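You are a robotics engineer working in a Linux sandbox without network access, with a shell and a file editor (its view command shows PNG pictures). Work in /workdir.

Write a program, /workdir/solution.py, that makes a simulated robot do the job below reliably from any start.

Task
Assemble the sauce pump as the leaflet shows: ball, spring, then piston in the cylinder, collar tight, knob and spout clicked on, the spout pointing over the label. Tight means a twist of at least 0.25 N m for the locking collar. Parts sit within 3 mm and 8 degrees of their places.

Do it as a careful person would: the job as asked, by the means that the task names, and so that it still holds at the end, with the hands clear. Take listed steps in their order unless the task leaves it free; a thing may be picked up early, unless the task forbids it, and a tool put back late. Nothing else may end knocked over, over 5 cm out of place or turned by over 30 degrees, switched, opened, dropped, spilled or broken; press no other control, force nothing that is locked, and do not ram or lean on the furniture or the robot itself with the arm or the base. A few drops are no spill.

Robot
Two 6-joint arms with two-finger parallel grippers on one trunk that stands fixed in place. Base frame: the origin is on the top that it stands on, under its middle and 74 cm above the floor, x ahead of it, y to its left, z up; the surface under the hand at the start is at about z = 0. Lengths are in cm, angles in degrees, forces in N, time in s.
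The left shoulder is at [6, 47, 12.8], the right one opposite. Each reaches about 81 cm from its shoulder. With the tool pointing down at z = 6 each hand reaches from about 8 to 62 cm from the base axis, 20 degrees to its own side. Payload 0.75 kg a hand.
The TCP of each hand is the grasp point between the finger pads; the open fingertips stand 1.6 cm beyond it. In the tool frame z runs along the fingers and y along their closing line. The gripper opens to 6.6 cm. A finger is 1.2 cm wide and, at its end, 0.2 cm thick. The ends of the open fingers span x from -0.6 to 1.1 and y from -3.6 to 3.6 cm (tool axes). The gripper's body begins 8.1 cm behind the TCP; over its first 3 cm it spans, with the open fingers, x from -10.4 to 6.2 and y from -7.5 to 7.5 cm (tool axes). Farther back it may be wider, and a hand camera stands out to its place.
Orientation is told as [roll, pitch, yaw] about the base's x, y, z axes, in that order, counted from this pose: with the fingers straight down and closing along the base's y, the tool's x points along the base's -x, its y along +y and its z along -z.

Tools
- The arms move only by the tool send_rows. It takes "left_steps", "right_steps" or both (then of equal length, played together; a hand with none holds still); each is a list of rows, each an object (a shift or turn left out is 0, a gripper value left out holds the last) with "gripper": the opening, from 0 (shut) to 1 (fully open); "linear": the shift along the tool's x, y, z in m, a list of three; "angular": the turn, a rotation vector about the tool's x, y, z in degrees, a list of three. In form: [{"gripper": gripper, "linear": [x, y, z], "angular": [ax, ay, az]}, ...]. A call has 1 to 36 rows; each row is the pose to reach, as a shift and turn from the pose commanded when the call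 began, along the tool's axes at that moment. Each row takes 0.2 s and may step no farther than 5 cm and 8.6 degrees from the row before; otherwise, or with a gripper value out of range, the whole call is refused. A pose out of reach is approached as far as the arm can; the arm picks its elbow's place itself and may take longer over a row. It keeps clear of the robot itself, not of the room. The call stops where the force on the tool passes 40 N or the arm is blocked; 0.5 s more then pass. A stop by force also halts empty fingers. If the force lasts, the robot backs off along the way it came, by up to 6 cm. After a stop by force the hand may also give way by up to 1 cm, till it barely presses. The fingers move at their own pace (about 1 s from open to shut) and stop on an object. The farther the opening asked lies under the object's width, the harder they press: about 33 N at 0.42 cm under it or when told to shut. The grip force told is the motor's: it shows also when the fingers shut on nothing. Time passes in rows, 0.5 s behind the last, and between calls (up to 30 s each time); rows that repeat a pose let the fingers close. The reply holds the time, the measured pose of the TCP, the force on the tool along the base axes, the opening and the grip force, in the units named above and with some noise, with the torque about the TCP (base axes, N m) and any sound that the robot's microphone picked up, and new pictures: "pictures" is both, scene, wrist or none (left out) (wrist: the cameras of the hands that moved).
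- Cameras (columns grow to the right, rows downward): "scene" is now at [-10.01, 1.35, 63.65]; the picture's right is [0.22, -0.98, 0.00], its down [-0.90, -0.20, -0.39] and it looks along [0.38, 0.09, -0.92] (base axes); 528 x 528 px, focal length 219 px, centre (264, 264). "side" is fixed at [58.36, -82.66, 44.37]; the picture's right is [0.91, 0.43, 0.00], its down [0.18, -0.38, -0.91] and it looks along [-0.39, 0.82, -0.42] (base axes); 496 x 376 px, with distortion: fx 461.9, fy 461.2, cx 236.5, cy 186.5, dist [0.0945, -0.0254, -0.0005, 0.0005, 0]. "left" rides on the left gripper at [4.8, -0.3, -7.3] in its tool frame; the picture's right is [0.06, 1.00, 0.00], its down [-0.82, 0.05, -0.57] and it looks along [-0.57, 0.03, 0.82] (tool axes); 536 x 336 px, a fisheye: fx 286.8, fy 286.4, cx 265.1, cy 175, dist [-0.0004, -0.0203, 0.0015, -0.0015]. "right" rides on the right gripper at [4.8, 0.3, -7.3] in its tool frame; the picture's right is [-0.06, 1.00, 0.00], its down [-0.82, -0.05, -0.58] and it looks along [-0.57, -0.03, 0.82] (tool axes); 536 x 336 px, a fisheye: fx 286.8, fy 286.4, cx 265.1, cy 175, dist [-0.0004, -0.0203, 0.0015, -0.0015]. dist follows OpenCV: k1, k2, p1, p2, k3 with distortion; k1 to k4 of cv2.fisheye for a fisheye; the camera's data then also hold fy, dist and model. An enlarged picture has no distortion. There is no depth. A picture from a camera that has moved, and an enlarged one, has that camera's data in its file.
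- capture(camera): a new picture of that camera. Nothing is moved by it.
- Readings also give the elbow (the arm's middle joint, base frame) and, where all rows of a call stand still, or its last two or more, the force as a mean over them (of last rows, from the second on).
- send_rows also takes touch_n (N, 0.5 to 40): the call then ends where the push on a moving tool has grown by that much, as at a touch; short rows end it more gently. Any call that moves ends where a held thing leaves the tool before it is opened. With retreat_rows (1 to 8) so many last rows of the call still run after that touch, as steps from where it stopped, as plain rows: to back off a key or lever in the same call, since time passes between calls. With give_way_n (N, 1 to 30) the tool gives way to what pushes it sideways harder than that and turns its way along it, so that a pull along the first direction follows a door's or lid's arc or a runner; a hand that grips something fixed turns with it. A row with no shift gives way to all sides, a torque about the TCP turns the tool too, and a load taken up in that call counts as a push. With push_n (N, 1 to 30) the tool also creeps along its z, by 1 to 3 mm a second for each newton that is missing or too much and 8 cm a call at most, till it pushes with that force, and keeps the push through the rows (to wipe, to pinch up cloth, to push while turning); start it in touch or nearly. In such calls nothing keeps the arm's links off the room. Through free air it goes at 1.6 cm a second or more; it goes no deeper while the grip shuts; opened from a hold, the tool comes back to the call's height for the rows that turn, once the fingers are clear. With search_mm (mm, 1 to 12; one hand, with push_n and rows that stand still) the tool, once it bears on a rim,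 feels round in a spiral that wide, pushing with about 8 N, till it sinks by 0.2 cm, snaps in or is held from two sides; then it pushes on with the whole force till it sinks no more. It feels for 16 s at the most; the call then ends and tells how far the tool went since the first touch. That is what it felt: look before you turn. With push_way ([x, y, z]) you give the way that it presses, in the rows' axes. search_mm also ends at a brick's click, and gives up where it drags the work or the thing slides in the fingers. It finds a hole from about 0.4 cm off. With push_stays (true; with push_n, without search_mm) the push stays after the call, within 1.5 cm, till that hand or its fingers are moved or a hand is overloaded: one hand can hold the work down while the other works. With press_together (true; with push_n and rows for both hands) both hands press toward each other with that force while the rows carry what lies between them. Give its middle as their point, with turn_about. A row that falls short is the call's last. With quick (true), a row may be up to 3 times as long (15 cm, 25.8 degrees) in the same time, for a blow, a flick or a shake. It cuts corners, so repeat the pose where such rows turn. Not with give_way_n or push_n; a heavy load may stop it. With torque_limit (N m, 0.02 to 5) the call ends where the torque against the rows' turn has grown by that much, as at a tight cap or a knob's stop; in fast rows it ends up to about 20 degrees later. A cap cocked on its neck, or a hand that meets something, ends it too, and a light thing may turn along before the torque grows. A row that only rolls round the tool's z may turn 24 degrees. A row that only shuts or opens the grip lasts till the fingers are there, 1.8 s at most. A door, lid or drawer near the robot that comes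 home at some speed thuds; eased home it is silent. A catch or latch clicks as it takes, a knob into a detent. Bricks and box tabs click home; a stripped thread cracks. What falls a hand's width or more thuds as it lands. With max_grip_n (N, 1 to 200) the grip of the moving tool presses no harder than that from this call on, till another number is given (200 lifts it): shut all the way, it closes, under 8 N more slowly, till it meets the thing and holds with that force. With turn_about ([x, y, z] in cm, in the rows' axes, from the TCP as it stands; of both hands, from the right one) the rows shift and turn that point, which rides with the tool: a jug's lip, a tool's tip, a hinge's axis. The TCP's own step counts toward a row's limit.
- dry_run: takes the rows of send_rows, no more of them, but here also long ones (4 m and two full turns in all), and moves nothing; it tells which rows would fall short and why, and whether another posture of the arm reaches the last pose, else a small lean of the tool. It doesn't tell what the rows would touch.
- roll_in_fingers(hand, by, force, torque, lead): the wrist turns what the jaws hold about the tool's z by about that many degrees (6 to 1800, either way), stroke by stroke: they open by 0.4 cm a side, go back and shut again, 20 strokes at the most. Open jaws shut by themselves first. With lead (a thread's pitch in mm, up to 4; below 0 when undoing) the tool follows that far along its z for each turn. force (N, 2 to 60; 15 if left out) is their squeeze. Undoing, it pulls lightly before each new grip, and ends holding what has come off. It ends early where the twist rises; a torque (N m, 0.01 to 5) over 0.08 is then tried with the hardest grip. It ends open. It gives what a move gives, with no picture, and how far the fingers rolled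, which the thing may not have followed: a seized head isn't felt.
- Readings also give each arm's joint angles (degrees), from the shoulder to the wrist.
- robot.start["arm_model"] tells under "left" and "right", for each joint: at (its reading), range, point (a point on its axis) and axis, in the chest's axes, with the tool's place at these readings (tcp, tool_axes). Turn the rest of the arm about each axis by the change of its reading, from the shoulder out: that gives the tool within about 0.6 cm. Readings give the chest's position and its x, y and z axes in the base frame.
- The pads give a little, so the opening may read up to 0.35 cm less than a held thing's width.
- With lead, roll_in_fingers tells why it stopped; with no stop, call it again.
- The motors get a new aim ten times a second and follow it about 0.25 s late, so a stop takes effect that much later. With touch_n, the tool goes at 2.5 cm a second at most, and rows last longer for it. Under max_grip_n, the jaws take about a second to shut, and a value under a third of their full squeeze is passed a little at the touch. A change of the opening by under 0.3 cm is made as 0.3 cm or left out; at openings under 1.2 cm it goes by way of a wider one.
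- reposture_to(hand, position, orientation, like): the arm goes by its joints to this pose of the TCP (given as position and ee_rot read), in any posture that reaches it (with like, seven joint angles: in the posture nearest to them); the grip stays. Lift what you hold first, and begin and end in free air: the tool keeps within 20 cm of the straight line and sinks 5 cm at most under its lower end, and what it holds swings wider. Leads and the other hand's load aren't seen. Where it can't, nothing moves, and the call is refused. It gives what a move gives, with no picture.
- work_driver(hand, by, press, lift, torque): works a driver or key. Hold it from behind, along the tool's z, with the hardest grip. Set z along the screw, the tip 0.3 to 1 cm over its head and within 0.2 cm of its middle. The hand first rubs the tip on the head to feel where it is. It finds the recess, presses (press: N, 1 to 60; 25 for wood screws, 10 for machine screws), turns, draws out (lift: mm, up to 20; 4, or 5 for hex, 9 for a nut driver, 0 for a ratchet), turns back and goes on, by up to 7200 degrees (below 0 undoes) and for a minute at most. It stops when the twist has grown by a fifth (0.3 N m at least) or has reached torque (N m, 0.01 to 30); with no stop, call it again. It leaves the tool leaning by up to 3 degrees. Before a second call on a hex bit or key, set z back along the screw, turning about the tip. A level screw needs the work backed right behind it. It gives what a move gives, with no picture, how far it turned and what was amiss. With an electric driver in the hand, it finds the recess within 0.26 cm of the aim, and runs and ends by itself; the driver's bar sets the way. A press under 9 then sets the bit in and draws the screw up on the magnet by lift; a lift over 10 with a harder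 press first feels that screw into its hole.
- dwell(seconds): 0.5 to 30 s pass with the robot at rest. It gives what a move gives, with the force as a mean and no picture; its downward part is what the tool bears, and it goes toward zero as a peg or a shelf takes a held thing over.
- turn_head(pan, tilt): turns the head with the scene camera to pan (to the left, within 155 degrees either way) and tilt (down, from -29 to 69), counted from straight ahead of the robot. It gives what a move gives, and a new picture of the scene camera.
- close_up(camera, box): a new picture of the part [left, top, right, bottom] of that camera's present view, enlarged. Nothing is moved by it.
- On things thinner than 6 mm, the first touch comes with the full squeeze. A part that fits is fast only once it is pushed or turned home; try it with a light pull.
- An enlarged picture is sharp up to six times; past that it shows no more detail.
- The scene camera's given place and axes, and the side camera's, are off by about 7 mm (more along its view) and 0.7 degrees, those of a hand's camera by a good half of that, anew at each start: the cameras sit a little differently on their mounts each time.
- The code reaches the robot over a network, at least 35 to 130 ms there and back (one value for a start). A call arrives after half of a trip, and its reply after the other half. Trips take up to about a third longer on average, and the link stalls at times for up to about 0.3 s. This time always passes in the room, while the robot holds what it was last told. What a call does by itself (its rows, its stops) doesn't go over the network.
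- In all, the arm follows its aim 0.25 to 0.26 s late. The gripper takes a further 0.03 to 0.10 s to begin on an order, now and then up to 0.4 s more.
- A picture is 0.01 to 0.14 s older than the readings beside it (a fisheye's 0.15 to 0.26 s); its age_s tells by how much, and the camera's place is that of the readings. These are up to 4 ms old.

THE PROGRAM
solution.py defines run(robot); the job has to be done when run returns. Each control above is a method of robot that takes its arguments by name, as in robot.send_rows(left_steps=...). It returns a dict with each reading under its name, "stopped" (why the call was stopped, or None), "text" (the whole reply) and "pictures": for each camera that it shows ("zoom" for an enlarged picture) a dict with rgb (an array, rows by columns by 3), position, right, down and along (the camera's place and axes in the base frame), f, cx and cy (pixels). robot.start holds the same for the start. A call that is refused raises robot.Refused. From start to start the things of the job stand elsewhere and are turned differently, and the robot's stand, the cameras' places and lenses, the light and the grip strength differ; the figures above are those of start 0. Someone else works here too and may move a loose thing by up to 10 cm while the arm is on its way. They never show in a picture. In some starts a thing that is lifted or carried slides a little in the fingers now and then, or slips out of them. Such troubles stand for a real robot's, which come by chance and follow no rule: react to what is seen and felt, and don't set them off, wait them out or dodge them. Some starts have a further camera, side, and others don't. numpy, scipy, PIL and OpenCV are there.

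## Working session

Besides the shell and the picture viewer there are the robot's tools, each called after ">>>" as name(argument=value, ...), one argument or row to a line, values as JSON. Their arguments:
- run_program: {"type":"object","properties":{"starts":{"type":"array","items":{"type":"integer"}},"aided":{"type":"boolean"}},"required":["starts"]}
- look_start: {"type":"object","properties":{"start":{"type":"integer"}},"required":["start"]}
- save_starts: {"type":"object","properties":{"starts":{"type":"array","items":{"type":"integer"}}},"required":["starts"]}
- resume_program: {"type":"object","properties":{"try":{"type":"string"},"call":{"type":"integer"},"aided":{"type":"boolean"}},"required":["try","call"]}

Start 0 reads:
clock: 0.0
left_position: [34.67, 7.29, 22.17]
left_ee_rot: [0.6, 0.4, 0.0]
left_ft_force: [1.1, 0.5, -0.2]
left_ft_torque: [0.05, 0.03, 0.02]
left_width: 6.59
left_gripper_force: 0.1
left_joint angles: [54.2, 29.3, 0.0, 49.0, 0.0, 102.5, 54.1]
left_elbow: [17.61, 30.9, 36.09]
right_position: [31.25, -16.75, 25.54]
right_ee_rot: [-0.5, 0.4, 0.1]
right_ft_force: [0.3, 0.1, 0.9]
right_ft_torque: [-0.02, -0.01, 0.05]
right_width: 6.59
right_gripper_force: 0.1
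right_joint angles: [50.2, 7.6, 0.0, 75.2, 0.0, 97.9, 50.0]
right_elbow: [12.3, -39.4, 41.8]
chest position: [0.0, -0.0, 12.81]
chest axes: [[1.0, 0.0004, 0.0], [-0.0004, 1.0, 0.0], [0.0, 0.0, 1.0]]
head pan, tilt: [12.7, 66.9]
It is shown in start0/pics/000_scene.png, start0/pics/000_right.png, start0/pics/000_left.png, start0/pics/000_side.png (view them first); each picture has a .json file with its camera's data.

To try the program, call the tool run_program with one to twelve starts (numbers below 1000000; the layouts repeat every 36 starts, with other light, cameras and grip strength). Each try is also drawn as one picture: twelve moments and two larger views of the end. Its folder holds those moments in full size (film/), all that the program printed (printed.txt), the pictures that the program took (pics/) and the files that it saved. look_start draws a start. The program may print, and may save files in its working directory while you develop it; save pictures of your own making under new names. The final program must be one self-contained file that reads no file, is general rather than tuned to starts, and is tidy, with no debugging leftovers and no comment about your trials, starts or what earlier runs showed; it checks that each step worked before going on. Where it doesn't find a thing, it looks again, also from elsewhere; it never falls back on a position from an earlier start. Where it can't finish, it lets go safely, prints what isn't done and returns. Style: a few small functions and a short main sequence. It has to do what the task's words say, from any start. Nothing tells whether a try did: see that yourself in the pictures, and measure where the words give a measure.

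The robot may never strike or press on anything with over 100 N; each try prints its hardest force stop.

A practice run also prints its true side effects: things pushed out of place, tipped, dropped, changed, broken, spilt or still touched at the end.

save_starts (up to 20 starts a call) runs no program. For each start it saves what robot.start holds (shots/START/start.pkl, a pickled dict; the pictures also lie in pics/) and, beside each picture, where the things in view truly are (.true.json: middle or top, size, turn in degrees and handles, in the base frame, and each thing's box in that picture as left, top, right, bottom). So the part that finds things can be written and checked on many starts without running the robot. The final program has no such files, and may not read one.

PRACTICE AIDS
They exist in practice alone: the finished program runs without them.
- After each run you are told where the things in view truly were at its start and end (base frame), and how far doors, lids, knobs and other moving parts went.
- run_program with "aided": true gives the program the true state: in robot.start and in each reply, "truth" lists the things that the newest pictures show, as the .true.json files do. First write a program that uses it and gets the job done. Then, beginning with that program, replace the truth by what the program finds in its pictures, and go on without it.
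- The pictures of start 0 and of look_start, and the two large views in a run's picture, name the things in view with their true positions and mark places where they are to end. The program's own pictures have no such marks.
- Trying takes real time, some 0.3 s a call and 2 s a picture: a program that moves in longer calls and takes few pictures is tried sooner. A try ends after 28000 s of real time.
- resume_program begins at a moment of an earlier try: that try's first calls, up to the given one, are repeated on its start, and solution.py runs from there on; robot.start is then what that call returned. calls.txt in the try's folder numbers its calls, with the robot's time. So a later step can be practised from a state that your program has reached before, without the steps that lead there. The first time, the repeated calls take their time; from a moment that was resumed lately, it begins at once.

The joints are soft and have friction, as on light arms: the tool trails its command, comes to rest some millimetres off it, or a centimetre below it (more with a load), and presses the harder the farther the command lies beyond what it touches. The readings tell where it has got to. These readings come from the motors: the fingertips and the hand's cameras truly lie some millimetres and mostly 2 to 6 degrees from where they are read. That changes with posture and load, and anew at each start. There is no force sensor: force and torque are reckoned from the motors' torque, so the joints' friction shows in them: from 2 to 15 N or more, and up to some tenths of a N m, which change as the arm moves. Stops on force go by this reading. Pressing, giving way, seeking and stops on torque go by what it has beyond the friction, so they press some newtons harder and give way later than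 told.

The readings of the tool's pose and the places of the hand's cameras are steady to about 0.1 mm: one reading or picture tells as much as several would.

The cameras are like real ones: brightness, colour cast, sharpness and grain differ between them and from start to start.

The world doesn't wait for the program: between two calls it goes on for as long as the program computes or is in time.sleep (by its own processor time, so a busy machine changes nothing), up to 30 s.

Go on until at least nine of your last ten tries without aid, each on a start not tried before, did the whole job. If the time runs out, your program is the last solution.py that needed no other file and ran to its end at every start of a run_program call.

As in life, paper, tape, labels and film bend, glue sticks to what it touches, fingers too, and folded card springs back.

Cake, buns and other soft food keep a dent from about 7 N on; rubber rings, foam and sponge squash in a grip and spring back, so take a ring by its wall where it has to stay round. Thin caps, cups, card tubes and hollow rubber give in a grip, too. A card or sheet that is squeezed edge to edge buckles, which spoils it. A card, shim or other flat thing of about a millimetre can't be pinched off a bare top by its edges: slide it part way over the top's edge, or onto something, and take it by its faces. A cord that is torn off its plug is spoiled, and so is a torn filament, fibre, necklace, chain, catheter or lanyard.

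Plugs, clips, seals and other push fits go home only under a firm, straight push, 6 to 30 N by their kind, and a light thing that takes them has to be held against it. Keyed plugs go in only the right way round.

```bash
cd /workdir; ls -laR . | head -60; cat start0/pics/*.json; nproc; free -g; python3 -c "import cv2, scipy, numpy; print(cv2.__version__, scipy.__version__, numpy.__version__)"; pip list 2>/dev/null
```

```text
.:
total 16
drwxr-xr-x  4 agent agent 4096 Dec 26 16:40 .
drwxr-xr-x 22 root  root  4096 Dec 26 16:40 ..
drwxr-xr-x  2 agent agent 4096 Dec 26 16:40 pics
drwxr-xr-x  3 agent agent 4096 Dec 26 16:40 start0

./pics:
total 8
drwxr-xr-x 2 agent agent 4096 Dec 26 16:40 .
drwxr-xr-x 4 agent agent 4096 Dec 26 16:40 ..

./start0:
total 12
drwxr-xr-x 3 agent agent 4096 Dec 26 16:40 .
drwxr-xr-x 4 agent agent 4096 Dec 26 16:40 ..
drwxr-xr-x 2 agent agent 4096 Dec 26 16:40 pics

./start0/pics:
total 1156
drwxr-xr-x 2 agent agent   4096 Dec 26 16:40 .
drwxr-xr-x 3 agent agent   4096 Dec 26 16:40 ..
-rw-r--r-- 1 agent agent    270 Jan  1  1970 000_left.json
-rw-r--r-- 1 agent agent 205595 Jan  1  1970 000_left.png
-rw-r--r-- 1 agent agent    274 Jan  1  1970 000_right.json
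-rw-r--r-- 1 agent agent 276579 Jan  1  1970 000_right.png
-rw-r--r-- 1 agent agent    193 Jan  1  1970 000_scene.json
-rw-r--r-- 1 agent agent 370327 Jan  1  1970 000_scene.png
-rw-r--r-- 1 agent agent    273 Jan  1  1970 000_side.json
-rw-r--r-- 1 agent agent 296168 Jan  1  1970 000_side.png
{"position": [29.92, 6.86, 29.53], "right": [-0.0605, 0.9981, 0.0125], "down": [0.821, 0.0427, 0.5694], "along": [0.5678, 0.0447, -0.822], "f": 286.8, "cx": 265.1, "cy": 175.0, "fy": 286.4, "dist": [-0.0004, -0.0203, 0.0015, -0.0015], "model": "fisheye", "age_s": 0.207}{"position": [26.55, -16.34, 32.9], "right": [0.0561, 0.9984, -0.008], "down": [0.8207, -0.0416, 0.5698], "along": [0.5685, -0.0385, -0.8217], "f": 286.8, "cx": 265.1, "cy": 175.0, "fy": 286.4, "dist": [-0.0004, -0.0203, 0.0015, -0.0015], "model": "fisheye", "age_s": 0.202}{"position": [-10.01, 1.35, 63.65], "right": [0.2206, -0.9754, 0.0], "down": [-0.8974, -0.2029, -0.3918], "along": [0.3822, 0.0864, -0.92], "f": 218.8, "cx": 264.0, "cy": 264.0, "age_s": 0.047}{"position": [58.36, -82.66, 44.37], "right": [0.905, 0.4254, 0.0], "down": [0.1776, -0.3779, -0.9087], "along": [-0.3865, 0.8224, -0.4175], "f": 461.9, "cx": 236.5, "cy": 186.5, "fy": 461.2, "dist": [0.0945, -0.0254, -0.0005, 0.0005, 0], "model": "radial", "age_s": 0.044}2
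               total        used        free      shared  buff/cache   available
Mem:               3           0           3           0           0           3
Swap:              0           0           0
4.12.0 1.16.1 2.3.5
```

View /workdir/start0/pics/000_scene.png

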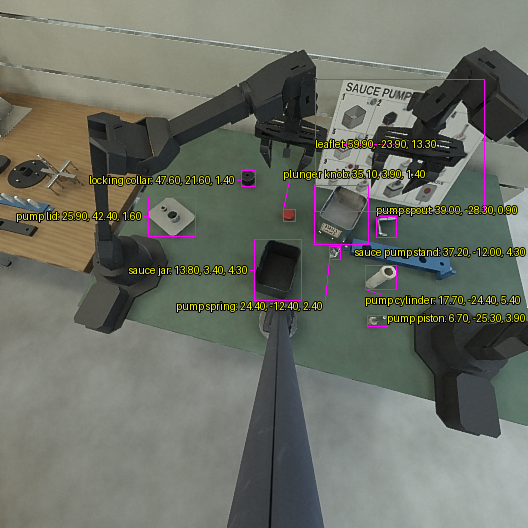

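View /workdir/start0/pics/000_right.png

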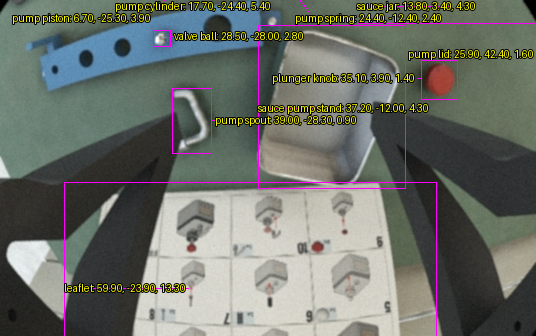

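View /workdir/start0/pics/000_left.png

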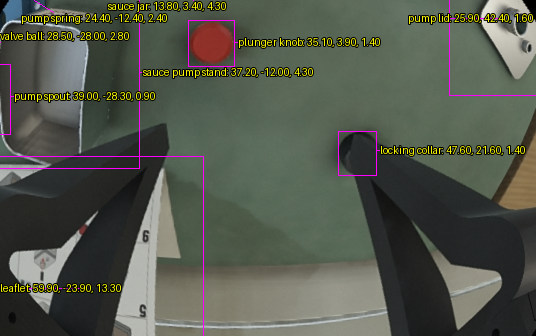

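View /workdir/start0/pics/000_side.png

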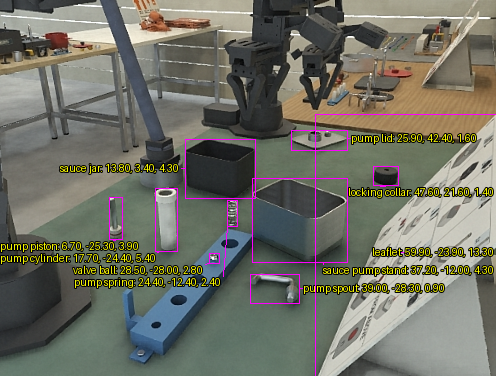

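>>> save_starts(
  starts=[0,1,2,3,4,5,6,7,8,9,10,11,12,13,14,15,16,17,18,19],
)

```text
shots/0: start.pkl, pics/000_scene.true.json, pics/000_right.true.json, pics/000_left.true.json, pics/000_side.true.json
shots/1: start.pkl, pics/000_scene.true.json, pics/000_right.true.json, pics/000_left.true.json, pics/000_side.true.json
shots/2: start.pkl, pics/000_scene.true.json, pics/000_right.true.json, pics/000_left.true.json, pics/000_side.true.json
shots/3: start.pkl, pics/000_scene.true.json, pics/000_right.true.json, pics/000_left.true.json, pics/000_side.true.json
shots/4: start.pkl, pics/000_scene.true.json, pics/000_right.true.json, pics/000_left.true.json, pics/000_side.true.json
shots/5: start.pkl, pics/000_scene.true.json, pics/000_right.true.json, pics/000_left.true.json, pics/000_side.true.json
shots/6: start.pkl, pics/000_scene.true.json, pics/000_right.true.json, pics/000_left.true.json, pics/000_side.true.json
shots/7: start.pkl, pics/000_scene.true.json, pics/000_right.true.json, pics/000_left.true.json, pics/000_side.true.json
shots/8: start.pkl, pics/000_scene.true.json, pics/000_right.true.json, pics/000_left.true.json, pics/000_side.true.json
shots/9: start.pkl, pics/000_scene.true.json, pics/000_right.true.json, pics/000_left.true.json, pics/000_side.true.json
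shots/10: start.pkl, pics/000_scene.true.json, pics/000_right.true.json, pics/000_left.true.json, pics/000_side.true.json
shots/11: start.pkl, pics/000_scene.true.json, pics/000_right.true.json, pics/000_left.true.json, pics/000_side.true.json
shots/12: start.pkl, pics/000_scene.true.json, pics/000_right.true.json, pics/000_left.true.json, pics/000_side.true.json
shots/13: start.pkl, pics/000_scene.true.json, pics/000_right.true.json, pics/000_left.true.json, pics/000_side.true.json
shots/14: start.pkl, pics/000_scene.true.json, pics/000_right.true.json, pics/000_left.true.json, pics/000_side.true.json
shots/15: start.pkl, pics/000_scene.true.json, pics/000_right.true.json, pics/000_left.true.json, pics/000_side.true.json
shots/16: start.pkl, pics/000_scene.true.json, pics/000_right.true.json, pics/000_left.true.json, pics/000_side.true.json
shots/17: start.pkl, pics/000_scene.true.json, pics/000_right.true.json, pics/000_left.true.json, pics/000_side.true.json
shots/18: start.pkl, pics/000_scene.true.json, pics/000_right.true.json, pics/000_left.true.json, pics/000_side.true.json
shots/19: start.pkl, pics/000_scene.true.json, pics/000_right.true.json, pics/000_left.true.json, pics/000_side.true.json
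```

>>> look_start(
  start=1,
)

```text
clock: 0.0
left_position: [33.74, 10.86, 22.19]
left_ee_rot: [0.7, 0.5, 0.0]
left_ft_force: [0.1, -0.5, 0.0]
left_ft_torque: [-0.01, -0.05, 0.0]
left_width: 6.6
left_gripper_force: 0.0
left_joint angles: [52.5, 20.4, 0.0, 63.3, 0.0, 97.2, 52.5]
left_elbow: [15.81, 34.3, 38.9]
right_position: [31.64, -15.9, 22.28]
right_ee_rot: [-0.4, 0.5, 0.1]
right_ft_force: [-0.5, 0.5, -0.3]
right_ft_torque: [0.03, -0.04, -0.03]
right_width: 6.6
right_gripper_force: 0.0
right_joint angles: [50.4, 8.9, 0.0, 79.6, 0.2, 92.1, 50.3]
right_elbow: [12.7, -38.91, 41.51]
chest position: [-0.02, 0.01, 12.8]
chest axes: [[1.0, 0.0, 0.0], [0.0, 1.0, 0.0], [0.0, 0.0, 1.0]]
head pan, tilt: [6.6, 64.5]
pictures: runs/002_start1/pics/000_scene.png, runs/002_start1/pics/000_right.png, runs/002_start1/pics/000_left.png, runs/002_start1/pics/000_side.png
```

```bash
cd /workdir; cat shots/0/pics/000_scene.true.json; echo; cat shots/0/pics/000_side.true.json; echo; python3 -c "
import pickle
s=pickle.load(open('shots/0/start.pkl','rb'))
for k,v in s.items():
    if k=='pictures':
        for c,p in v.items(): print(c,{a:(b if a!='rgb' else b.shape) for a,b in p.items()})
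    else: print(k,repr(v))
"
```

```text
{"time_s": 0.0, "things": [{"name": "sauce pump stand", "centre": [37.2, -12.0, 4.3], "size": [10.8, 14.4, 8.5], "yaw": -108.0, "tilt": 0, "foot_top_z": [0.0, 8.5], "box": [314, 185, 368, 244]}, {"name": "sauce jar", "centre": [13.8, 3.4, 4.3], "size": [10.0, 13.6, 8.6], "yaw": -94.0, "tilt": 0, "foot_top_z": [0.0, 8.6], "box": [254, 239, 301, 300]}, {"name": "pump lid", "centre": [25.9, 42.4, 1.6], "size": [10.4, 14.0, 3.1], "yaw": 153.0, "tilt": 0, "foot_top_z": [0.0, 3.1], "box": [148, 197, 195, 236]}, {"name": "pump cylinder", "centre": [17.7, -24.4, 5.4], "size": [3.6, 3.6, 10.8], "yaw": 126.0, "tilt": 0, "foot_top_z": [0.0, 10.8], "box": [365, 265, 396, 289]}, {"name": "valve ball", "centre": [28.5, -28.0, 2.8], "size": [1.6, 1.6, 1.6], "yaw": -90.0, "tilt": 0, "foot_top_z": [2.0, 3.6]}, {"name": "pump spring", "centre": [24.4, -12.4, 2.4], "size": [2.1, 2.1, 4.8], "yaw": 117.0, "tilt": 0, "foot_top_z": [0.0, 4.8], "box": [329, 246, 340, 259]}, {"name": "pump piston", "centre": [6.7, -25.3, 3.9], "size": [2.1, 2.1, 7.8], "yaw": -130.0, "tilt": 0, "foot_top_z": [0.0, 7.8], "box": [367, 315, 387, 326]}, {"name": "locking collar", "centre": [47.6, 21.6, 1.4], "size": [5.0, 5.0, 2.8], "yaw": -48.0, "tilt": 0, "foot_top_z": [0.0, 2.8], "box": [241, 170, 255, 186]}, {"name": "plunger knob", "centre": [35.1, 3.9, 1.4], "size": [4.0, 4.0, 2.7], "yaw": -126.0, "tilt": 0, "foot_top_z": [0.0, 2.7], "box": [283, 209, 295, 221]}, {"name": "pump spout", "centre": [39.0, -28.3, 0.9], "size": [1.9, 7.7, 6.5], "yaw": 104.0, "tilt": 97, "foot_top_z": [-0.5, 2.2], "box": [376, 216, 396, 237]}, {"name": "leaflet", "centre": [59.9, -23.9, 13.3], "size": [42.0, 19.3, 26.5], "yaw": -92.0, "tilt": 0, "foot_top_z": [0.0, 26.5], "box": [315, 79, 484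, 211]}]}
{"time_s": 0.0, "things": [{"name": "sauce pump stand", "centre": [37.2, -12.0, 4.3], "size": [10.8, 14.4, 8.5], "yaw": -108.0, "tilt": 0, "foot_top_z": [0.0, 8.5], "box": [252, 178, 347, 262]}, {"name": "sauce jar", "centre": [13.8, 3.4, 4.3], "size": [10.0, 13.6, 8.6], "yaw": -94.0, "tilt": 0, "foot_top_z": [0.0, 8.6], "box": [185, 139, 255, 198]}, {"name": "pump lid", "centre": [25.9, 42.4, 1.6], "size": [10.4, 14.0, 3.1], "yaw": 153.0, "tilt": 0, "foot_top_z": [0.0, 3.1], "box": [291, 130, 347, 150]}, {"name": "pump cylinder", "centre": [17.7, -24.4, 5.4], "size": [3.6, 3.6, 10.8], "yaw": 126.0, "tilt": 0, "foot_top_z": [0.0, 10.8], "box": [155, 188, 177, 251]}, {"name": "valve ball", "centre": [28.5, -28.0, 2.8], "size": [1.6, 1.6, 1.6], "yaw": -90.0, "tilt": 0, "foot_top_z": [2.0, 3.6], "box": [209, 253, 219, 263]}, {"name": "pump spring", "centre": [24.4, -12.4, 2.4], "size": [2.1, 2.1, 4.8], "yaw": 117.0, "tilt": 0, "foot_top_z": [0.0, 4.8], "box": [227, 200, 237, 226]}, {"name": "pump piston", "centre": [6.7, -25.3, 3.9], "size": [2.1, 2.1, 7.8], "yaw": -130.0, "tilt": 0, "foot_top_z": [0.0, 7.8], "box": [109, 197, 122, 239]}, {"name": "locking collar", "centre": [47.6, 21.6, 1.4], "size": [5.0, 5.0, 2.8], "yaw": -48.0, "tilt": 0, "foot_top_z": [0.0, 2.8], "box": [373, 166, 398, 185]}, {"name": "plunger knob", "centre": [35.1, 3.9, 1.4], "size": [4.0, 4.0, 2.7], "yaw": -126.0, "tilt": 0, "foot_top_z": [0.0, 2.7]}, {"name": "pump spout", "centre": [39.0, -28.3, 0.9], "size": [1.9, 7.7, 6.5], "yaw": 104.0, "tilt": 97, "foot_top_z": [-0.5, 2.2], "box": [250, 274, 299, 303]}, {"name": "leaflet", "centre": [59.9, -23.9, 13.3], "size": [42.0, 19.3, 26.5], "yaw": -92.0, "tilt": 0, "foot_top_z": [0.0, 26.5], "box": [315, 114, 500, 385]}]}
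stopped None
text 'clock: 0.0\nleft_position: [34.67, 7.29, 22.17]\nleft_ee_rot: [0.6, 0.4, 0.0]\nleft_ft_force: [1.1, 0.5, -0.2]\nleft_ft_torque: [0.05, 0.03, 0.02]\nleft_width: 6.59\nleft_gripper_force: 0.1\nleft_joint angles: [54.2, 29.3, 0.0, 49.0, 0.0, 102.5, 54.1]\nleft_elbow: [17.61, 30.9, 36.09]\nright_position: [31.25, -16.75, 25.54]\nright_ee_rot: [-0.5, 0.4, 0.1]\nright_ft_force: [0.3, 0.1, 0.9]\nright_ft_torque: [-0.02, -0.01, 0.05]\nright_width: 6.59\nright_gripper_force: 0.1\nright_joint angles: [50.2, 7.6, 0.0, 75.2, 0.0, 97.9, 50.0]\nright_elbow: [12.3, -39.4, 41.8]\nchest position: [0.0, -0.0, 12.81]\nchest axes: [[1.0, 0.0004, 0.0], [-0.0004, 1.0, 0.0], [0.0, 0.0, 1.0]]\nhead pan, tilt: [12.7, 66.9]'
clock 0.0
left_position [34.67, 7.29, 22.17]
left_ee_rot [0.6, 0.4, 0.0]
left_ft_force [1.1, 0.5, -0.2]
left_ft_torque [0.05, 0.03, 0.02]
left_width 6.59
left_gripper_force 0.1
left_joint angles [54.2, 29.3, 0.0, 49.0, 0.0, 102.5, 54.1]
left_elbow [17.61, 30.9, 36.09]
right_position [31.25, -16.75, 25.54]
right_ee_rot [-0.5, 0.4, 0.1]
right_ft_force [0.3, 0.1, 0.9]
right_ft_torque [-0.02, -0.01, 0.05]
right_width 6.59
right_gripper_force 0.1
right_joint angles [50.2, 7.6, 0.0, 75.2, 0.0, 97.9, 50.0]
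right_elbow [12.3, -39.4, 41.8]
chest position [0.0, -0.0, 12.81]
chest axes [[1.0, 0.0004, 0.0], [-0.0004, 1.0, 0.0], [0.0, 0.0, 1.0]]
head pan, tilt [12.7, 66.9]
scene {'position': array([-10.01,   1.35,  63.65]), 'right': array([ 0.2206, -0.9754,  0.    ]), 'down': array([-0.8974, -0.2029, -0.3918]), 'along': array([ 0.3822,  0.0864, -0.92  ]), 'f': 218.8, 'cx': 264.0, 'cy': 264.0, 'age_s': 0.047, 'rgb': (528, 528, 3)}
right {'position': array([ 26.55, -16.34,  32.9 ]), 'right': array([ 0.0561,  0.9984, -0.008 ]), 'down': array([ 0.8207, -0.0416,  0.5698]), 'along': array([ 0.5685, -0.0385, -0.8217]), 'f': 286.8, 'cx': 265.1, 'cy': 175.0, 'fy': 286.4, 'dist': array([-0.0004, -0.0203,  0.0015, -0.0015]), 'model': 'fisheye', 'age_s': 0.202, 'rgb': (336, 536, 3)}
left {'position': array([29.92,  6.86, 29.53]), 'right': array([-0.0605,  0.9981,  0.0125]), 'down': array([0.821 , 0.0427, 0.5694]), 'along': array([ 0.5678,  0.0447, -0.822 ]), 'f': 286.8, 'cx': 265.1, 'cy': 175.0, 'fy': 286.4, 'dist': array([-0.0004, -0.0203,  0.0015, -0.0015]), 'model': 'fisheye', 'age_s': 0.207, 'rgb': (336, 536, 3)}
side {'position': array([ 58.36, -82.66,  44.37]), 'right': array([0.905 , 0.4254, 0.    ]), 'down': array([ 0.1776, -0.3779, -0.9087]), 'along': array([-0.3865,  0.8224, -0.4175]), 'f': 461.9, 'cx': 236.5, 'cy': 186.5, 'fy': 461.2, 'dist': array([ 0.0945, -0.0254, -0.0005,  0.0005,  0.    ]), 'model': 'radial', 'age_s': 0.044, 'rgb': (376, 496, 3)}
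arm_model {'left': {'at': [54.16, 29.29, 0.0, 49.01, 0.03, 102.47, 54.08], 'range': [[-175.0, 175.0], [-104.0, 70.0], [0.0, 0.0], [2.0, 178.0], [-175.0, 175.0], [-105.0, 126.0], [-175.0, 175.0]], 'point': [[6.0, 47.0, -4.8], [6.0, 47.0, 0.0], [6.0, 47.0, 0.0], [17.63, 30.89, 23.25], [29.1, 15.01, 27.31], [34.84, 7.08, 29.34], [34.75, 7.19, 18.86]], 'axis': [[0.0, 0.0, -1.0], [0.8107, 0.5855, 0.0], [0.0, 0.0, 0.0], [0.8107, 0.5855, 0.0], [-0.5734, 0.7938, -0.2027], [0.8107, 0.5854, -0.0006], [0.0084, -0.0107, 0.9999]], 'slides': [False, False, False, False, False, False, False], 'tcp': [34.68, 7.29, 9.36], 'tool_axes': [[-1.0, 0.0007, 0.0076], [0.0008, 0.9999, 0.0106], [-0.0076, 0.0107, -0.9999]]}, 'right': {'at': [50.15, 7.57, 0.0, 75.24, -0.01, 97.89, 49.98], 'range': [[-175.0, 175.0], [-104.0, 70.0], [0.0, 0.0], [2.0, 178.0], [-175.0, 175.0], [-105.0, 126.0], [-175.0, 175.0]], 'point': [[6.0, -47.0, -4.8], [6.0, -47.0, 0.0], [6.0, -47.0, 0.0], [12.31, -39.44, 28.96], [25.03, -24.2, 31.46], [31.38, -16.58, 32.72], [31.3, -16.68, 22.24]], 'axis': [[0.0, 0.0, 1.0], [-0.7678, 0.6407, 0.0], [0.0, 0.0, 0.0], [-0.7678, 0.6407, 0.0], [0.6357, 0.7617, 0.1252], [-0.7677, 0.6408, -0.0001], [-0.0076, -0.0093, -0.9999]], 'slides': [False, False, False, False, False, False, False], 'tcp': [31.24, -16.77, 12.74], 'tool_axes': [[-1.0, -0.0022, 0.0069], [-0.0022, 1.0, -0.0093], [-0.0068, -0.0093, -0.9999]]}}
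```

View /workdir/runs/002_start1/pics/000_scene.png

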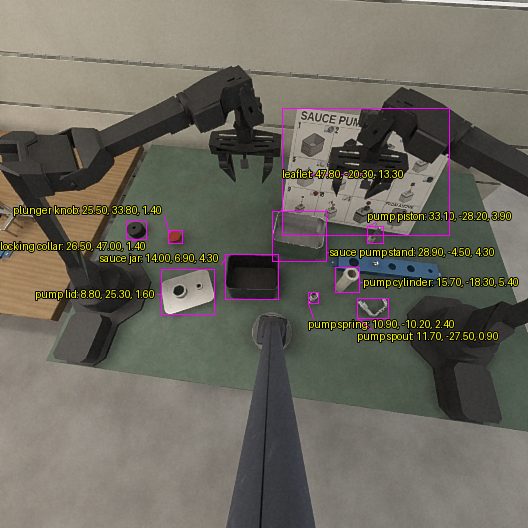

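>>> save_starts(
  starts=[20,21,22,23,24,25,26,27,28,29,30,31,32,33,34,35],
)

```text
shots/20: start.pkl, pics/000_scene.true.json, pics/000_right.true.json, pics/000_left.true.json, pics/000_side.true.json
shots/21: start.pkl, pics/000_scene.true.json, pics/000_right.true.json, pics/000_left.true.json, pics/000_side.true.json
shots/22: start.pkl, pics/000_scene.true.json, pics/000_right.true.json, pics/000_left.true.json, pics/000_side.true.json
shots/23: start.pkl, pics/000_scene.true.json, pics/000_right.true.json, pics/000_left.true.json, pics/000_side.true.json
shots/24: start.pkl, pics/000_scene.true.json, pics/000_right.true.json, pics/000_left.true.json, pics/000_side.true.json
shots/25: start.pkl, pics/000_scene.true.json, pics/000_right.true.json, pics/000_left.true.json, pics/000_side.true.json
shots/26: start.pkl, pics/000_scene.true.json, pics/000_right.true.json, pics/000_left.true.json, pics/000_side.true.json
shots/27: start.pkl, pics/000_scene.true.json, pics/000_right.true.json, pics/000_left.true.json, pics/000_side.true.json
shots/28: start.pkl, pics/000_scene.true.json, pics/000_right.true.json, pics/000_left.true.json, pics/000_side.true.json
shots/29: start.pkl, pics/000_scene.true.json, pics/000_right.true.json, pics/000_left.true.json, pics/000_side.true.json
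shots/30: start.pkl, pics/000_scene.true.json, pics/000_right.true.json, pics/000_left.true.json, pics/000_side.true.json
shots/31: start.pkl, pics/000_scene.true.json, pics/000_right.true.json, pics/000_left.true.json, pics/000_side.true.json
shots/32: start.pkl, pics/000_scene.true.json, pics/000_right.true.json, pics/000_left.true.json, pics/000_side.true.json
shots/33: start.pkl, pics/000_scene.true.json, pics/000_right.true.json, pics/000_left.true.json, pics/000_side.true.json
shots/34: start.pkl, pics/000_scene.true.json, pics/000_right.true.json, pics/000_left.true.json, pics/000_side.true.json
shots/35: start.pkl, pics/000_scene.true.json, pics/000_right.true.json, pics/000_left.true.json, pics/000_side.true.json
```

```bash
cd /workdir; cat > tr.py <<'E'
import json,glob,pickle
def truth(s):
    d={}
    for f in glob.glob(f'shots/{s}/pics/*.true.json'):
        for t in json.load(open(f))['things']: d[t['name']]=t
    return d
if __name__=='__main__':
    for s in range(36):
        d=truth(s); st=pickle.load(open(f'shots/{s}/start.pkl','rb'))
        print(s, list(st['pictures']), st['head pan, tilt'], st['pictures']['scene']['position'], st['pictures']['scene']['f'], st['chest position'], st['left_position'], st['right_position'])
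        for n in ["sauce pump stand","sauce jar","pump lid","pump cylinder","valve ball","pump spring","pump piston","locking collar","plunger knob","pump spout","leaflet"]+[k for k in d if k not in ["sauce pump stand","sauce jar","pump lid","pump cylinder","valve ball","pump spring","pump piston","locking collar","plunger knob","pump spout","leaflet"]]:
            t=d.get(n)
            print('    ',n, None if t is None else (t['centre'],t['size'],t['yaw'],t['tilt'],t['foot_top_z']))
E
python3 tr.py > alltruth.txt; head -100 alltruth.txt; grep -E '^[0-9]' alltruth.txt
```

```text
0 ['scene', 'right', 'left', 'side'] [12.7, 66.9] [-10.01   1.35  63.65] 218.8 [0.0, -0.0, 12.81] [34.67, 7.29, 22.17] [31.25, -16.75, 25.54]
     sauce pump stand ([37.2, -12.0, 4.3], [10.8, 14.4, 8.5], -108.0, 0, [0.0, 8.5])
     sauce jar ([13.8, 3.4, 4.3], [10.0, 13.6, 8.6], -94.0, 0, [0.0, 8.6])
     pump lid ([25.9, 42.4, 1.6], [10.4, 14.0, 3.1], 153.0, 0, [0.0, 3.1])
     pump cylinder ([17.7, -24.4, 5.4], [3.6, 3.6, 10.8], 126.0, 0, [0.0, 10.8])
     valve ball ([28.5, -28.0, 2.8], [1.6, 1.6, 1.6], -90.0, 0, [2.0, 3.6])
     pump spring ([24.4, -12.4, 2.4], [2.1, 2.1, 4.8], 117.0, 0, [0.0, 4.8])
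     pump piston ([6.7, -25.3, 3.9], [2.1, 2.1, 7.8], -130.0, 0, [0.0, 7.8])
     locking collar ([47.6, 21.6, 1.4], [5.0, 5.0, 2.8], -48.0, 0, [0.0, 2.8])
     plunger knob ([35.1, 3.9, 1.4], [4.0, 4.0, 2.7], -126.0, 0, [0.0, 2.7])
     pump spout ([39.0, -28.3, 0.9], [1.9, 7.7, 6.5], 104.0, 97, [-0.5, 2.2])
     leaflet ([59.9, -23.9, 13.3], [42.0, 19.3, 26.5], -92.0, 0, [0.0, 26.5])
1 ['scene', 'right', 'left', 'side'] [6.6, 64.5] [-9.55  0.75 63.92] 231.3 [-0.02, 0.01, 12.8] [33.74, 10.86, 22.19] [31.64, -15.9, 22.28]
     sauce pump stand ([28.9, -4.5, 4.3], [10.8, 14.4, 8.5], -5.0, 0, [0.0, 8.5])
     sauce jar ([14.0, 6.9, 4.3], [10.0, 13.6, 8.6], -174.0, 0, [0.0, 8.6])
     pump lid ([8.8, 25.3, 1.6], [10.4, 14.0, 3.1], 26.0, 0, [0.0, 3.1])
     pump cylinder ([15.7, -18.3, 5.4], [3.6, 3.6, 10.8], -136.0, 0, [0.0, 10.8])
     valve ball ([23.5, -28.0, 2.8], [1.6, 1.6, 1.6], -90.0, 0, [2.0, 3.6])
     pump spring ([10.9, -10.2, 2.4], [2.1, 2.1, 4.8], -13.0, 0, [0.0, 4.8])
     pump piston ([33.1, -28.2, 3.9], [2.1, 2.1, 7.8], -160.0, 0, [0.0, 7.8])
     locking collar ([26.5, 47.0, 1.4], [5.0, 5.0, 2.8], 162.0, 0, [0.0, 2.8])
     plunger knob ([25.5, 33.8, 1.4], [4.0, 4.0, 2.7], 25.0, 0, [0.0, 2.7])
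     pump spout ([11.7, -27.5, 0.9], [1.9, 7.7, 6.5], -134.0, 97, [-0.5, 2.2])
     leaflet ([47.8, -20.3, 13.3], [42.0, 19.3, 26.5], -94.0, 0, [0.0, 26.5])
2 ['scene', 'right', 'left', 'side'] [-1.6, 56.8] [-8.54 -0.21 64.85] 232.8 [-0.0, -0.01, 12.79] [32.62, 13.88, 22.32] [32.42, -14.22, 22.27]
     sauce pump stand ([18.7, -4.7, 4.3], [10.8, 14.4, 8.5], -101.0, 0, [0.0, 8.5])
     sauce jar ([44.4, 0.7, 4.3], [10.0, 13.6, 8.6], -142.0, 0, [0.0, 8.6])
     pump lid ([33.6, 20.2, 1.6], [10.4, 14.0, 3.1], -153.0, 0, [0.0, 3.1])
     pump cylinder ([20.0, -17.0, 5.4], [3.6, 3.6, 10.8], -163.0, 0, [0.0, 10.8])
     valve ball ([28.5, -28.0, 2.8], [1.6, 1.6, 1.6], -90.0, 0, [2.0, 3.6])
     pump spring ([19.8, -41.9, 2.4], [2.1, 2.1, 4.8], -157.0, 0, [0.0, 4.8])
     pump piston ([39.3, -18.2, 3.9], [2.1, 2.1, 7.8], 140.0, 0, [0.0, 7.8])
     locking collar ([15.9, 8.3, 1.4], [5.0, 5.0, 2.8], 117.0, 0, [0.0, 2.8])
     plunger knob ([33.3, 43.6, 1.4], [4.0, 4.0, 2.7], 7.0, 0, [0.0, 2.7])
     pump spout ([35.2, -37.1, 0.9], [1.9, 7.7, 6.5], -15.0, 97, [-0.5, 2.2])
     leaflet ([53.8, -34.0, 13.3], [42.0, 19.3, 26.5], -93.0, 0, [0.0, 26.5])
3 ['scene', 'right', 'left', 'side'] [11.2, 57.8] [-8.79  1.43 64.73] 231.1 [-0.0, 0.02, 12.81] [31.32, 16.65, 24.43] [34.76, -6.67, 22.08]
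     sauce pump stand ([27.3, -7.3, 4.3], [10.8, 14.4, 8.5], -79.0, 0, [0.0, 8.5])
     sauce jar ([27.7, 9.1, 4.3], [10.0, 13.6, 8.6], 20.0, 0, [0.0, 8.6])
     pump lid ([25.7, 29.2, 1.6], [10.4, 14.0, 3.1], -3.0, 0, [0.0, 3.1])
     pump cylinder ([43.9, -5.5, 5.4], [3.6, 3.6, 10.8], -112.0, 0, [0.0, 10.8])
     valve ball ([28.5, -28.0, 2.8], [1.6, 1.6, 1.6], -90.0, 0, [2.0, 3.6])
     pump spring ([42.0, -26.2, 2.4], [2.1, 2.1, 4.8], -15.0, 0, [0.0, 4.8])
     pump piston ([43.2, -11.3, 3.9], [2.1, 2.1, 7.8], 168.0, 0, [0.0, 7.8])
     locking collar ([50.1, 7.0, 1.4], [5.0, 5.0, 2.8], 6.0, 0, [0.0, 2.8])
     plunger knob ([25.3, 48.7, 1.4], [4.0, 4.0, 2.7], 87.0, 0, [0.0, 2.7])
     pump spout ([39.6, -18.5, 0.9], [1.9, 7.7, 6.5], -80.0, 97, [-0.5, 2.2])
     leaflet ([58.3, -30.7, 13.3], [42.0, 19.3, 26.5], -90.0, 0, [0.0, 26.5])
4 ['scene', 'right', 'left', 'side'] [-19.2, 56.0] [-8.86 -2.49 64.96] 245.7 [0.01, -0.01, 12.81] [39.66, 47.07, 27.97] [30.9, -47.56, 28.57]
     sauce pump stand ([11.8, -26.0, 4.3], [10.8, 14.4, 8.5], 19.0, 0, [0.0, 8.5])
     sauce jar ([19.0, -3.3, 4.3], [10.0, 13.6, 8.6], -49.0, 0, [0.0, 8.6])
     pump lid ([40.8, -3.2, 1.6], [10.4, 14.0, 3.1], 96.0, 0, [0.0, 3.1])
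     pump cylinder ([42.9, -44.6, 5.4], [3.6, 3.6, 10.8], 58.0, 0, [0.0, 10.8])
     valve ball ([28.5, -28.0, 2.8], [1.6, 1.6, 1.6], -90.0, 0, [2.0, 3.6])
     pump spring ([42.2, -35.7, 2.4], [2.1, 2.1, 4.8], -138.0, 0, [0.0, 4.8])
     pump piston ([36.1, -15.5, 3.9], [2.1, 2.1, 7.8], -180.0, 0, [0.0, 7.8])
     locking collar ([26.6, 11.6, 1.4], [5.0, 5.0, 2.8], -163.0, 0, [0.0, 2.8])
     plunger knob ([14.3, 20.0, 1.4], [4.0, 4.0, 2.7], -99.0, 0, [0.0, 2.7])
     pump spout ([25.4, -53.6, 0.9], [1.9, 7.7, 6.5], 65.0, 97, [-0.5, 2.2])
     leaflet ([60.0, -27.2, 13.3], [42.0, 19.3, 26.5], -90.0, 0, [0.0, 26.5])
5 ['scene', 'right', 'left', 'side'] [2.7, 62.6] [-9.28  0.32 64.13] 226.5 [0.0, 0.01, 12.8] [27.17, 22.76, 32.53] [35.08, -5.13, 22.13]
     sauce pump stand ([22.0, 4.6, 4.3], [10.8, 14.4, 8.5], -167.0, 0, [0.0, 8.5])
     sauce jar ([16.7, -21.2, 4.3], [10.0, 13.6, 8.6], 157.0, 0, [0.0, 8.6])
     pump lid ([27.3, 24.3, 1.6], [10.4, 14.0, 3.1], 114.0, 0, [0.0, 3.1])
     pump cylinder ([40.1, -22.4, 5.4], [3.6, 3.6, 10.8], 5.0, 0, [0.0, 10.8])
     valve ball ([28.5, -28.0, 2.8], [1.6, 1.6, 1.6], -90.0, 0, [2.0, 3.6])
     pump spring ([12.2, -35.4, 2.4], [2.1, 2.1, 4.8], -23.0, 0, [0.0, 4.8])
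     pump piston ([28.3, -7.3, 3.9], [2.1, 2.1, 7.8], -35.0, 0, [0.0, 7.8])
     locking collar ([6.5, 32.1, 1.4], [5.0, 5.0, 2.8], 85.0, 0, [0.0, 2.8])
     plunger knob ([34.6, 43.2, 1.4], [4.0, 4.0, 2.7], 30.0, 0, [0.0, 2.7])
     pump spout ([25.8, -34.4, 1.4], [1.9, 7.7, 6.5], 113.0, 43, [-3.2, 6.0])
     leaflet ([54.1, -24.8, 13.3], [42.0, 19.3, 26.5], -88.0, 0, [0.0, 26.5])
6 ['scene', 'right', 'left', 'side'] [-3.7, 54.9] [-8.32 -0.49 65.11] 232.2 [-0.01, 0.02, 12.81] [30.37, 18.32, 29.3] [35.07, -5.19, 22.14]
     sauce pump stand ([23.2, 9.7, 4.3], [10.8, 14.4, 8.5], -24.0, 0, [0.0, 8.5])
     sauce jar ([40.4, 6.9, 4.3], [10.0, 13.6, 8.6], 79.0, 0, [0.0, 8.6])
     pump lid ([46.9, 33.5, 1.6], [10.4, 14.0, 3.1], -100.0, 0, [0.0, 3.1])
     pump cylinder ([39.3, -36.8, 5.4], [3.6, 3.6, 10.8], -51.0, 0, [0.0, 10.8])
     valve ball ([28.5, -18.0, 2.8], [1.6, 1.6, 1.6], -90.0, 0, [2.0, 3.6])
     pump spring ([7.2, -31.7, 2.4], [2.1, 2.1, 4.8], 41.0, 0, [0.0, 4.8])
     pump piston ([39.0, -22.6, 3.9], [2.1, 2.1, 7.8], 95.0, 0, [0.0, 7.8])
     locking collar ([19.8, 32.0, 1.4], [5.0, 5.0, 2.8], -36.0, 0, [0.0, 2.8])
     plunger knob ([32.2, 29.8, 1.4], [4.0, 4.0, 2.7], -16.0, 0, [0.0, 2.7])
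     pump spout ([35.2, -27.8, 0.9], [1.9, 7.7, 6.5], -144.0, 97, [-0.5, 2.2])
     leaflet ([55.7, -25.4, 13.3], [42.0, 19.3, 26.5], -95.0, 0, [0.0, 26.5])
7 ['scene', 'right', 'left', 'side'] [3.3, 65.6] [-9.68  0.37 63.8 ] 217.2 [0.0, -0.0, 12.79] [32.46, 14.2, 22.26] [35.91, -21.45, 22.32]
     sauce pump stand ([20.3, -3.0, 4.3], [10.8, 14.4, 8.5], 60.0, 0, [0.0, 8.5])
     sauce jar ([43.8, 1.8, 4.3], [10.0, 13.6, 8.6], -148.0, 0, [0.0, 8.6])
     pump lid ([26.3, 29.4, 1.6], [10.4, 14.0, 3.1], -68.0, 0, [0.0, 3.1])
     pump cylinder ([14.6, -20.0, 5.4], [3.6, 3.6, 10.8], 53.0, 0, [0.0, 10.8])
     valve ball ([28.5, -28.0, 2.8], [1.6, 1.6, 1.6], -90.0, 0, [2.0, 3.6])
     pump spring ([38.3, -16.6, 2.4], [2.1, 2.1, 4.8], -155.0, 0, [0.0, 4.8])
     pump piston ([41.8, -21.2, 3.9], [2.1, 2.1, 7.8], 18.0, 0, [0.0, 7.8])
     locking collar ([24.3, 11.0, 1.4], [5.0, 5.0, 2.8], -166.0, 0, [0.0, 2.8])
     plunger knob ([34.3, 17.0, 1.4], [4.0, 4.0, 2.7], -161.0, 0, [0.0, 2.7])
     pump spout ([20.5, -31.6, 0.9], [1.9, 7.7, 6.5], -20.0, 97, [-0.5, 2.2])
     leaflet ([58.8, -31.1, 13.3], [42.0, 19.3, 26.5], -89.0, 0, [0.0, 26.5])
8 ['scene', 'right', 'left', 'side'] [-3.8, 52.3] [-8.04 -0.52 65.46] 198.0 [0.01, 0.0, 12.82] [33.55, 11.37, 22.18] [32.33, -14.5, 22.21]
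     sauce pump stand ([18.6, -9.7, 4.3], [10.8, 14.4, 8.5], -7.0, 0, [0.0, 8.5])
     sauce jar ([29.8, 7.0, 4.3], [10.0, 13.6, 8.6], -101.0, 0, [0.0, 8.6])
     pump lid ([16.7, 25.2, 1.6], [10.4, 14.0, 3.1], -111.0, 0, [0.0, 3.1])
0 ['scene', 'right', 'left', 'side'] [12.7, 66.9] [-10.01   1.35  63.65] 218.8 [0.0, -0.0, 12.81] [34.67, 7.29, 22.17] [31.25, -16.75, 25.54]
1 ['scene', 'right', 'left', 'side'] [6.6, 64.5] [-9.55  0.75 63.92] 231.3 [-0.02, 0.01, 12.8] [33.74, 10.86, 22.19] [31.64, -15.9, 22.28]
2 ['scene', 'right', 'left', 'side'] [-1.6, 56.8] [-8.54 -0.21 64.85] 232.8 [-0.0, -0.01, 12.79] [32.62, 13.88, 22.32] [32.42, -14.22, 22.27]
3 ['scene', 'right', 'left', 'side'] [11.2, 57.8] [-8.79  1.43 64.73] 231.1 [-0.0, 0.02, 12.81] [31.32, 16.65, 24.43] [34.76, -6.67, 22.08]
4 ['scene', 'right', 'left', 'side'] [-19.2, 56.0] [-8.86 -2.49 64.96] 245.7 [0.01, -0.01, 12.81] [39.66, 47.07, 27.97] [30.9, -47.56, 28.57]
5 ['scene', 'right', 'left', 'side'] [2.7, 62.6] [-9.28  0.32 64.13] 226.5 [0.0, 0.01, 12.8] [27.17, 22.76, 32.53] [35.08, -5.13, 22.13]
6 ['scene', 'right', 'left', 'side'] [-3.7, 54.9] [-8.32 -0.49 65.11] 232.2 [-0.01, 0.02, 12.81] [30.37, 18.32, 29.3] [35.07, -5.19, 22.14]
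7 ['scene', 'right', 'left', 'side'] [3.3, 65.6] [-9.68  0.37 63.8 ] 217.2 [0.0, -0.0, 12.79] [32.46, 14.2, 22.26] [35.91, -21.45, 22.32]
8 ['scene', 'right', 'left', 'side'] [-3.8, 52.3] [-8.04 -0.52 65.46] 198.0 [0.01, 0.0, 12.82] [33.55, 11.37, 22.18] [32.33, -14.5, 22.21]
9 ['scene', 'right', 'left', 'side'] [10.9, 67.6] [-10.06   1.14  63.58] 264.4 [0.0, 0.01, 12.8] [28.92, 20.52, 31.44] [35.27, -3.59, 22.11]
10 ['scene', 'right', 'left', 'side'] [3.2, 64.8] [-9.58  0.35 63.88] 227.8 [0.01, -0.01, 12.8] [32.71, 13.68, 22.22] [31.69, -15.78, 24.64]
11 ['scene', 'right', 'left', 'side'] [3.4, 57.8] [-8.66  0.43 64.73] 205.6 [0.01, 0.0, 12.8] [33.08, 12.85, 22.07] [32.28, -14.63, 26.06]
12 ['scene', 'right', 'left', 'side'] [-9.9, 59.3] [-8.94 -1.23 64.54] 238.8 [-0.01, -0.01, 12.8] [33.17, 12.6, 22.2] [31.76, -15.75, 22.23]
13 ['scene', 'right', 'left', 'side'] [2.7, 59.9] [-8.93  0.33 64.46] 242.1 [-0.02, 0.0, 12.8] [34.06, 9.88, 22.18] [27.32, -9.76, 27.67]
14 ['scene', 'right', 'left', 'side'] [-6.3, 59.7] [-8.94 -0.78 64.48] 207.0 [0.01, -0.0, 12.79] [34.42, 8.62, 22.13] [30.02, -18.83, 28.6]
15 ['scene', 'right', 'left', 'side'] [-4.5, 62.2] [-9.23 -0.53 64.19] 258.4 [0.02, 0.01, 12.8] [36.22, 20.95, 22.33] [39.61, -46.97, 21.84]
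16 ['scene', 'right', 'left', 'side'] [1.8, 62.5] [-9.25  0.21 64.15] 233.8 [-0.01, 0.01, 12.82] [34.42, 8.28, 22.16] [34.4, -23.86, 22.33]
17 ['scene', 'right', 'left', 'side'] [-3.0, 68.0] [-10.02  -0.32  63.53] 213.2 [0.01, -0.01, 12.79] [34.05, 9.73, 22.09] [35.45, -22.23, 22.19]
18 ['scene', 'right', 'left', 'side'] [7.5, 53.1] [-8.18  1.03 65.35] 231.2 [0.02, 0.01, 12.78] [31.17, 16.8, 27.98] [32.38, -14.42, 22.28]
19 ['scene', 'right', 'left', 'side'] [-3.1, 59.3] [-8.85 -0.39 64.53] 199.3 [0.02, -0.01, 12.79] [33.74, 10.81, 22.18] [30.04, -18.85, 28.96]
20 ['scene', 'right', 'left', 'side'] [-4.6, 62.6] [-9.28 -0.53 64.14] 233.8 [0.0, 0.01, 12.8] [33.17, 12.59, 27.15] [32.83, -13.25, 26.19]
21 ['scene', 'right', 'left', 'side'] [0.2, 63.1] [-9.330e+00  2.000e-02  6.408e+01] 262.3 [-0.01, 0.01, 12.78] [29.6, 29.57, 31.89] [39.59, -47.01, 20.47]
22 ['scene', 'right', 'left', 'side'] [0.3, 65.0] [-9.590e+00  3.000e-02  6.386e+01] 208.0 [0.01, 0.01, 12.81] [39.96, 44.49, 27.82] [39.58, -47.03, 20.44]
23 ['scene', 'right', 'left', 'side'] [5.8, 66.4] [-9.82  0.63 63.7 ] 209.5 [0.01, 0.0, 12.8] [40.19, 30.83, 25.28] [28.95, -1.69, 22.06]
24 ['scene', 'right', 'left', 'side'] [5.9, 63.2] [-9.38  0.68 64.07] 213.3 [0.01, 0.01, 12.79] [31.7, 15.92, 27.41] [32.78, -13.5, 24.41]
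25 ['scene', 'right', 'left', 'side'] [4.5, 59.4] [-8.88  0.56 64.52] 260.5 [-0.01, -0.0, 12.79] [38.62, 28.16, 22.34] [34.97, -5.63, 22.05]
26 ['scene', 'right', 'left', 'side'] [3.0, 59.3] [-8.85  0.38 64.53] 252.9 [0.01, -0.0, 12.8] [34.14, 28.73, 26.03] [28.61, -4.72, 26.27]
27 ['scene', 'right', 'left', 'side'] [1.1, 59.4] [-8.84  0.14 64.53] 200.3 [0.0, 0.01, 12.8] [33.67, 30.47, 25.18] [28.48, -5.59, 26.37]
28 ['scene', 'right', 'left', 'side'] [11.6, 61.1] [-9.21  1.4  64.32] 273.4 [-0.0, -0.0, 12.8] [27.61, 31.49, 33.03] [29.02, -0.4, 22.11]
29 ['scene', 'right', 'left', 'side'] [8.9, 66.3] [-9.84  0.97 63.71] 231.5 [0.01, -0.0, 12.8] [27.98, 21.71, 30.85] [39.59, -46.95, 20.49]
30 ['scene', 'right', 'left', 'side'] [0.1, 65.0] [-9.590e+00  1.000e-02  6.385e+01] 239.6 [0.0, 0.0, 12.82] [32.11, 15.04, 22.26] [32.62, -13.79, 22.2]
31 ['scene', 'right', 'left', 'side'] [-6.2, 60.4] [-9.01 -0.77 64.4 ] 269.8 [0.02, 0.02, 12.81] [31.56, 16.16, 26.24] [27.91, -7.92, 26.28]
32 ['scene', 'right', 'left', 'side'] [-1.6, 57.5] [-8.63 -0.21 64.76] 229.5 [-0.01, -0.01, 12.8] [31.59, 16.03, 27.68] [32.1, -14.92, 24.86]
33 ['scene', 'right', 'left', 'side'] [1.5, 56.3] [-8.47  0.2  64.92] 271.9 [-0.01, -0.01, 12.8] [35.14, 4.7, 22.1] [29.89, -29.3, 33.05]
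34 ['scene', 'right', 'left', 'side'] [-2.7, 65.0] [-9.58 -0.31 63.86] 209.1 [-0.0, -0.02, 12.8] [32.32, 14.65, 22.32] [27.97, -7.54, 25.27]
35 ['scene', 'right', 'left', 'side'] [1.9, 52.8] [-8.08  0.27 65.39] 256.7 [-0.01, 0.02, 12.78] [27.77, 22.08, 29.77] [28.73, -4.25, 26.96]
```

```bash
cd /workdir; cat > solution.py <<'E'
import numpy as np
def run(robot):
    s=robot.start
    n=10
    # tool x = -base x, tool y = +y, tool z = -z
    L=[{"linear":[0.08*(i+1)/n,0.25*(i+1)/n,-0.10*(i+1)/n]} for i in range(n)]
    R=[{"linear":[0.08*(i+1)/n,-0.30*(i+1)/n,-0.10*(i+1)/n]} for i in range(n)]
    r=robot.send_rows(left_steps=L,right_steps=R,pictures="both")
    print(r["text"])
    r=robot.turn_head(pan=-18,tilt=40)
    print(r["text"])
    r=robot.close_up(camera="scene",box=[184,184,344,344])
    print(r["text"])
    print({k:v for k,v in r["pictures"]["zoom"].items() if k!="rgb"}, r["pictures"]["zoom"]["rgb"].shape)
    for b in ([184,184,274,274],[254,184,344,274],[184,254,274,344],[254,254,344,344]):
        r=robot.close_up(camera="scene",box=b)
E
```

```text
(no output)
```

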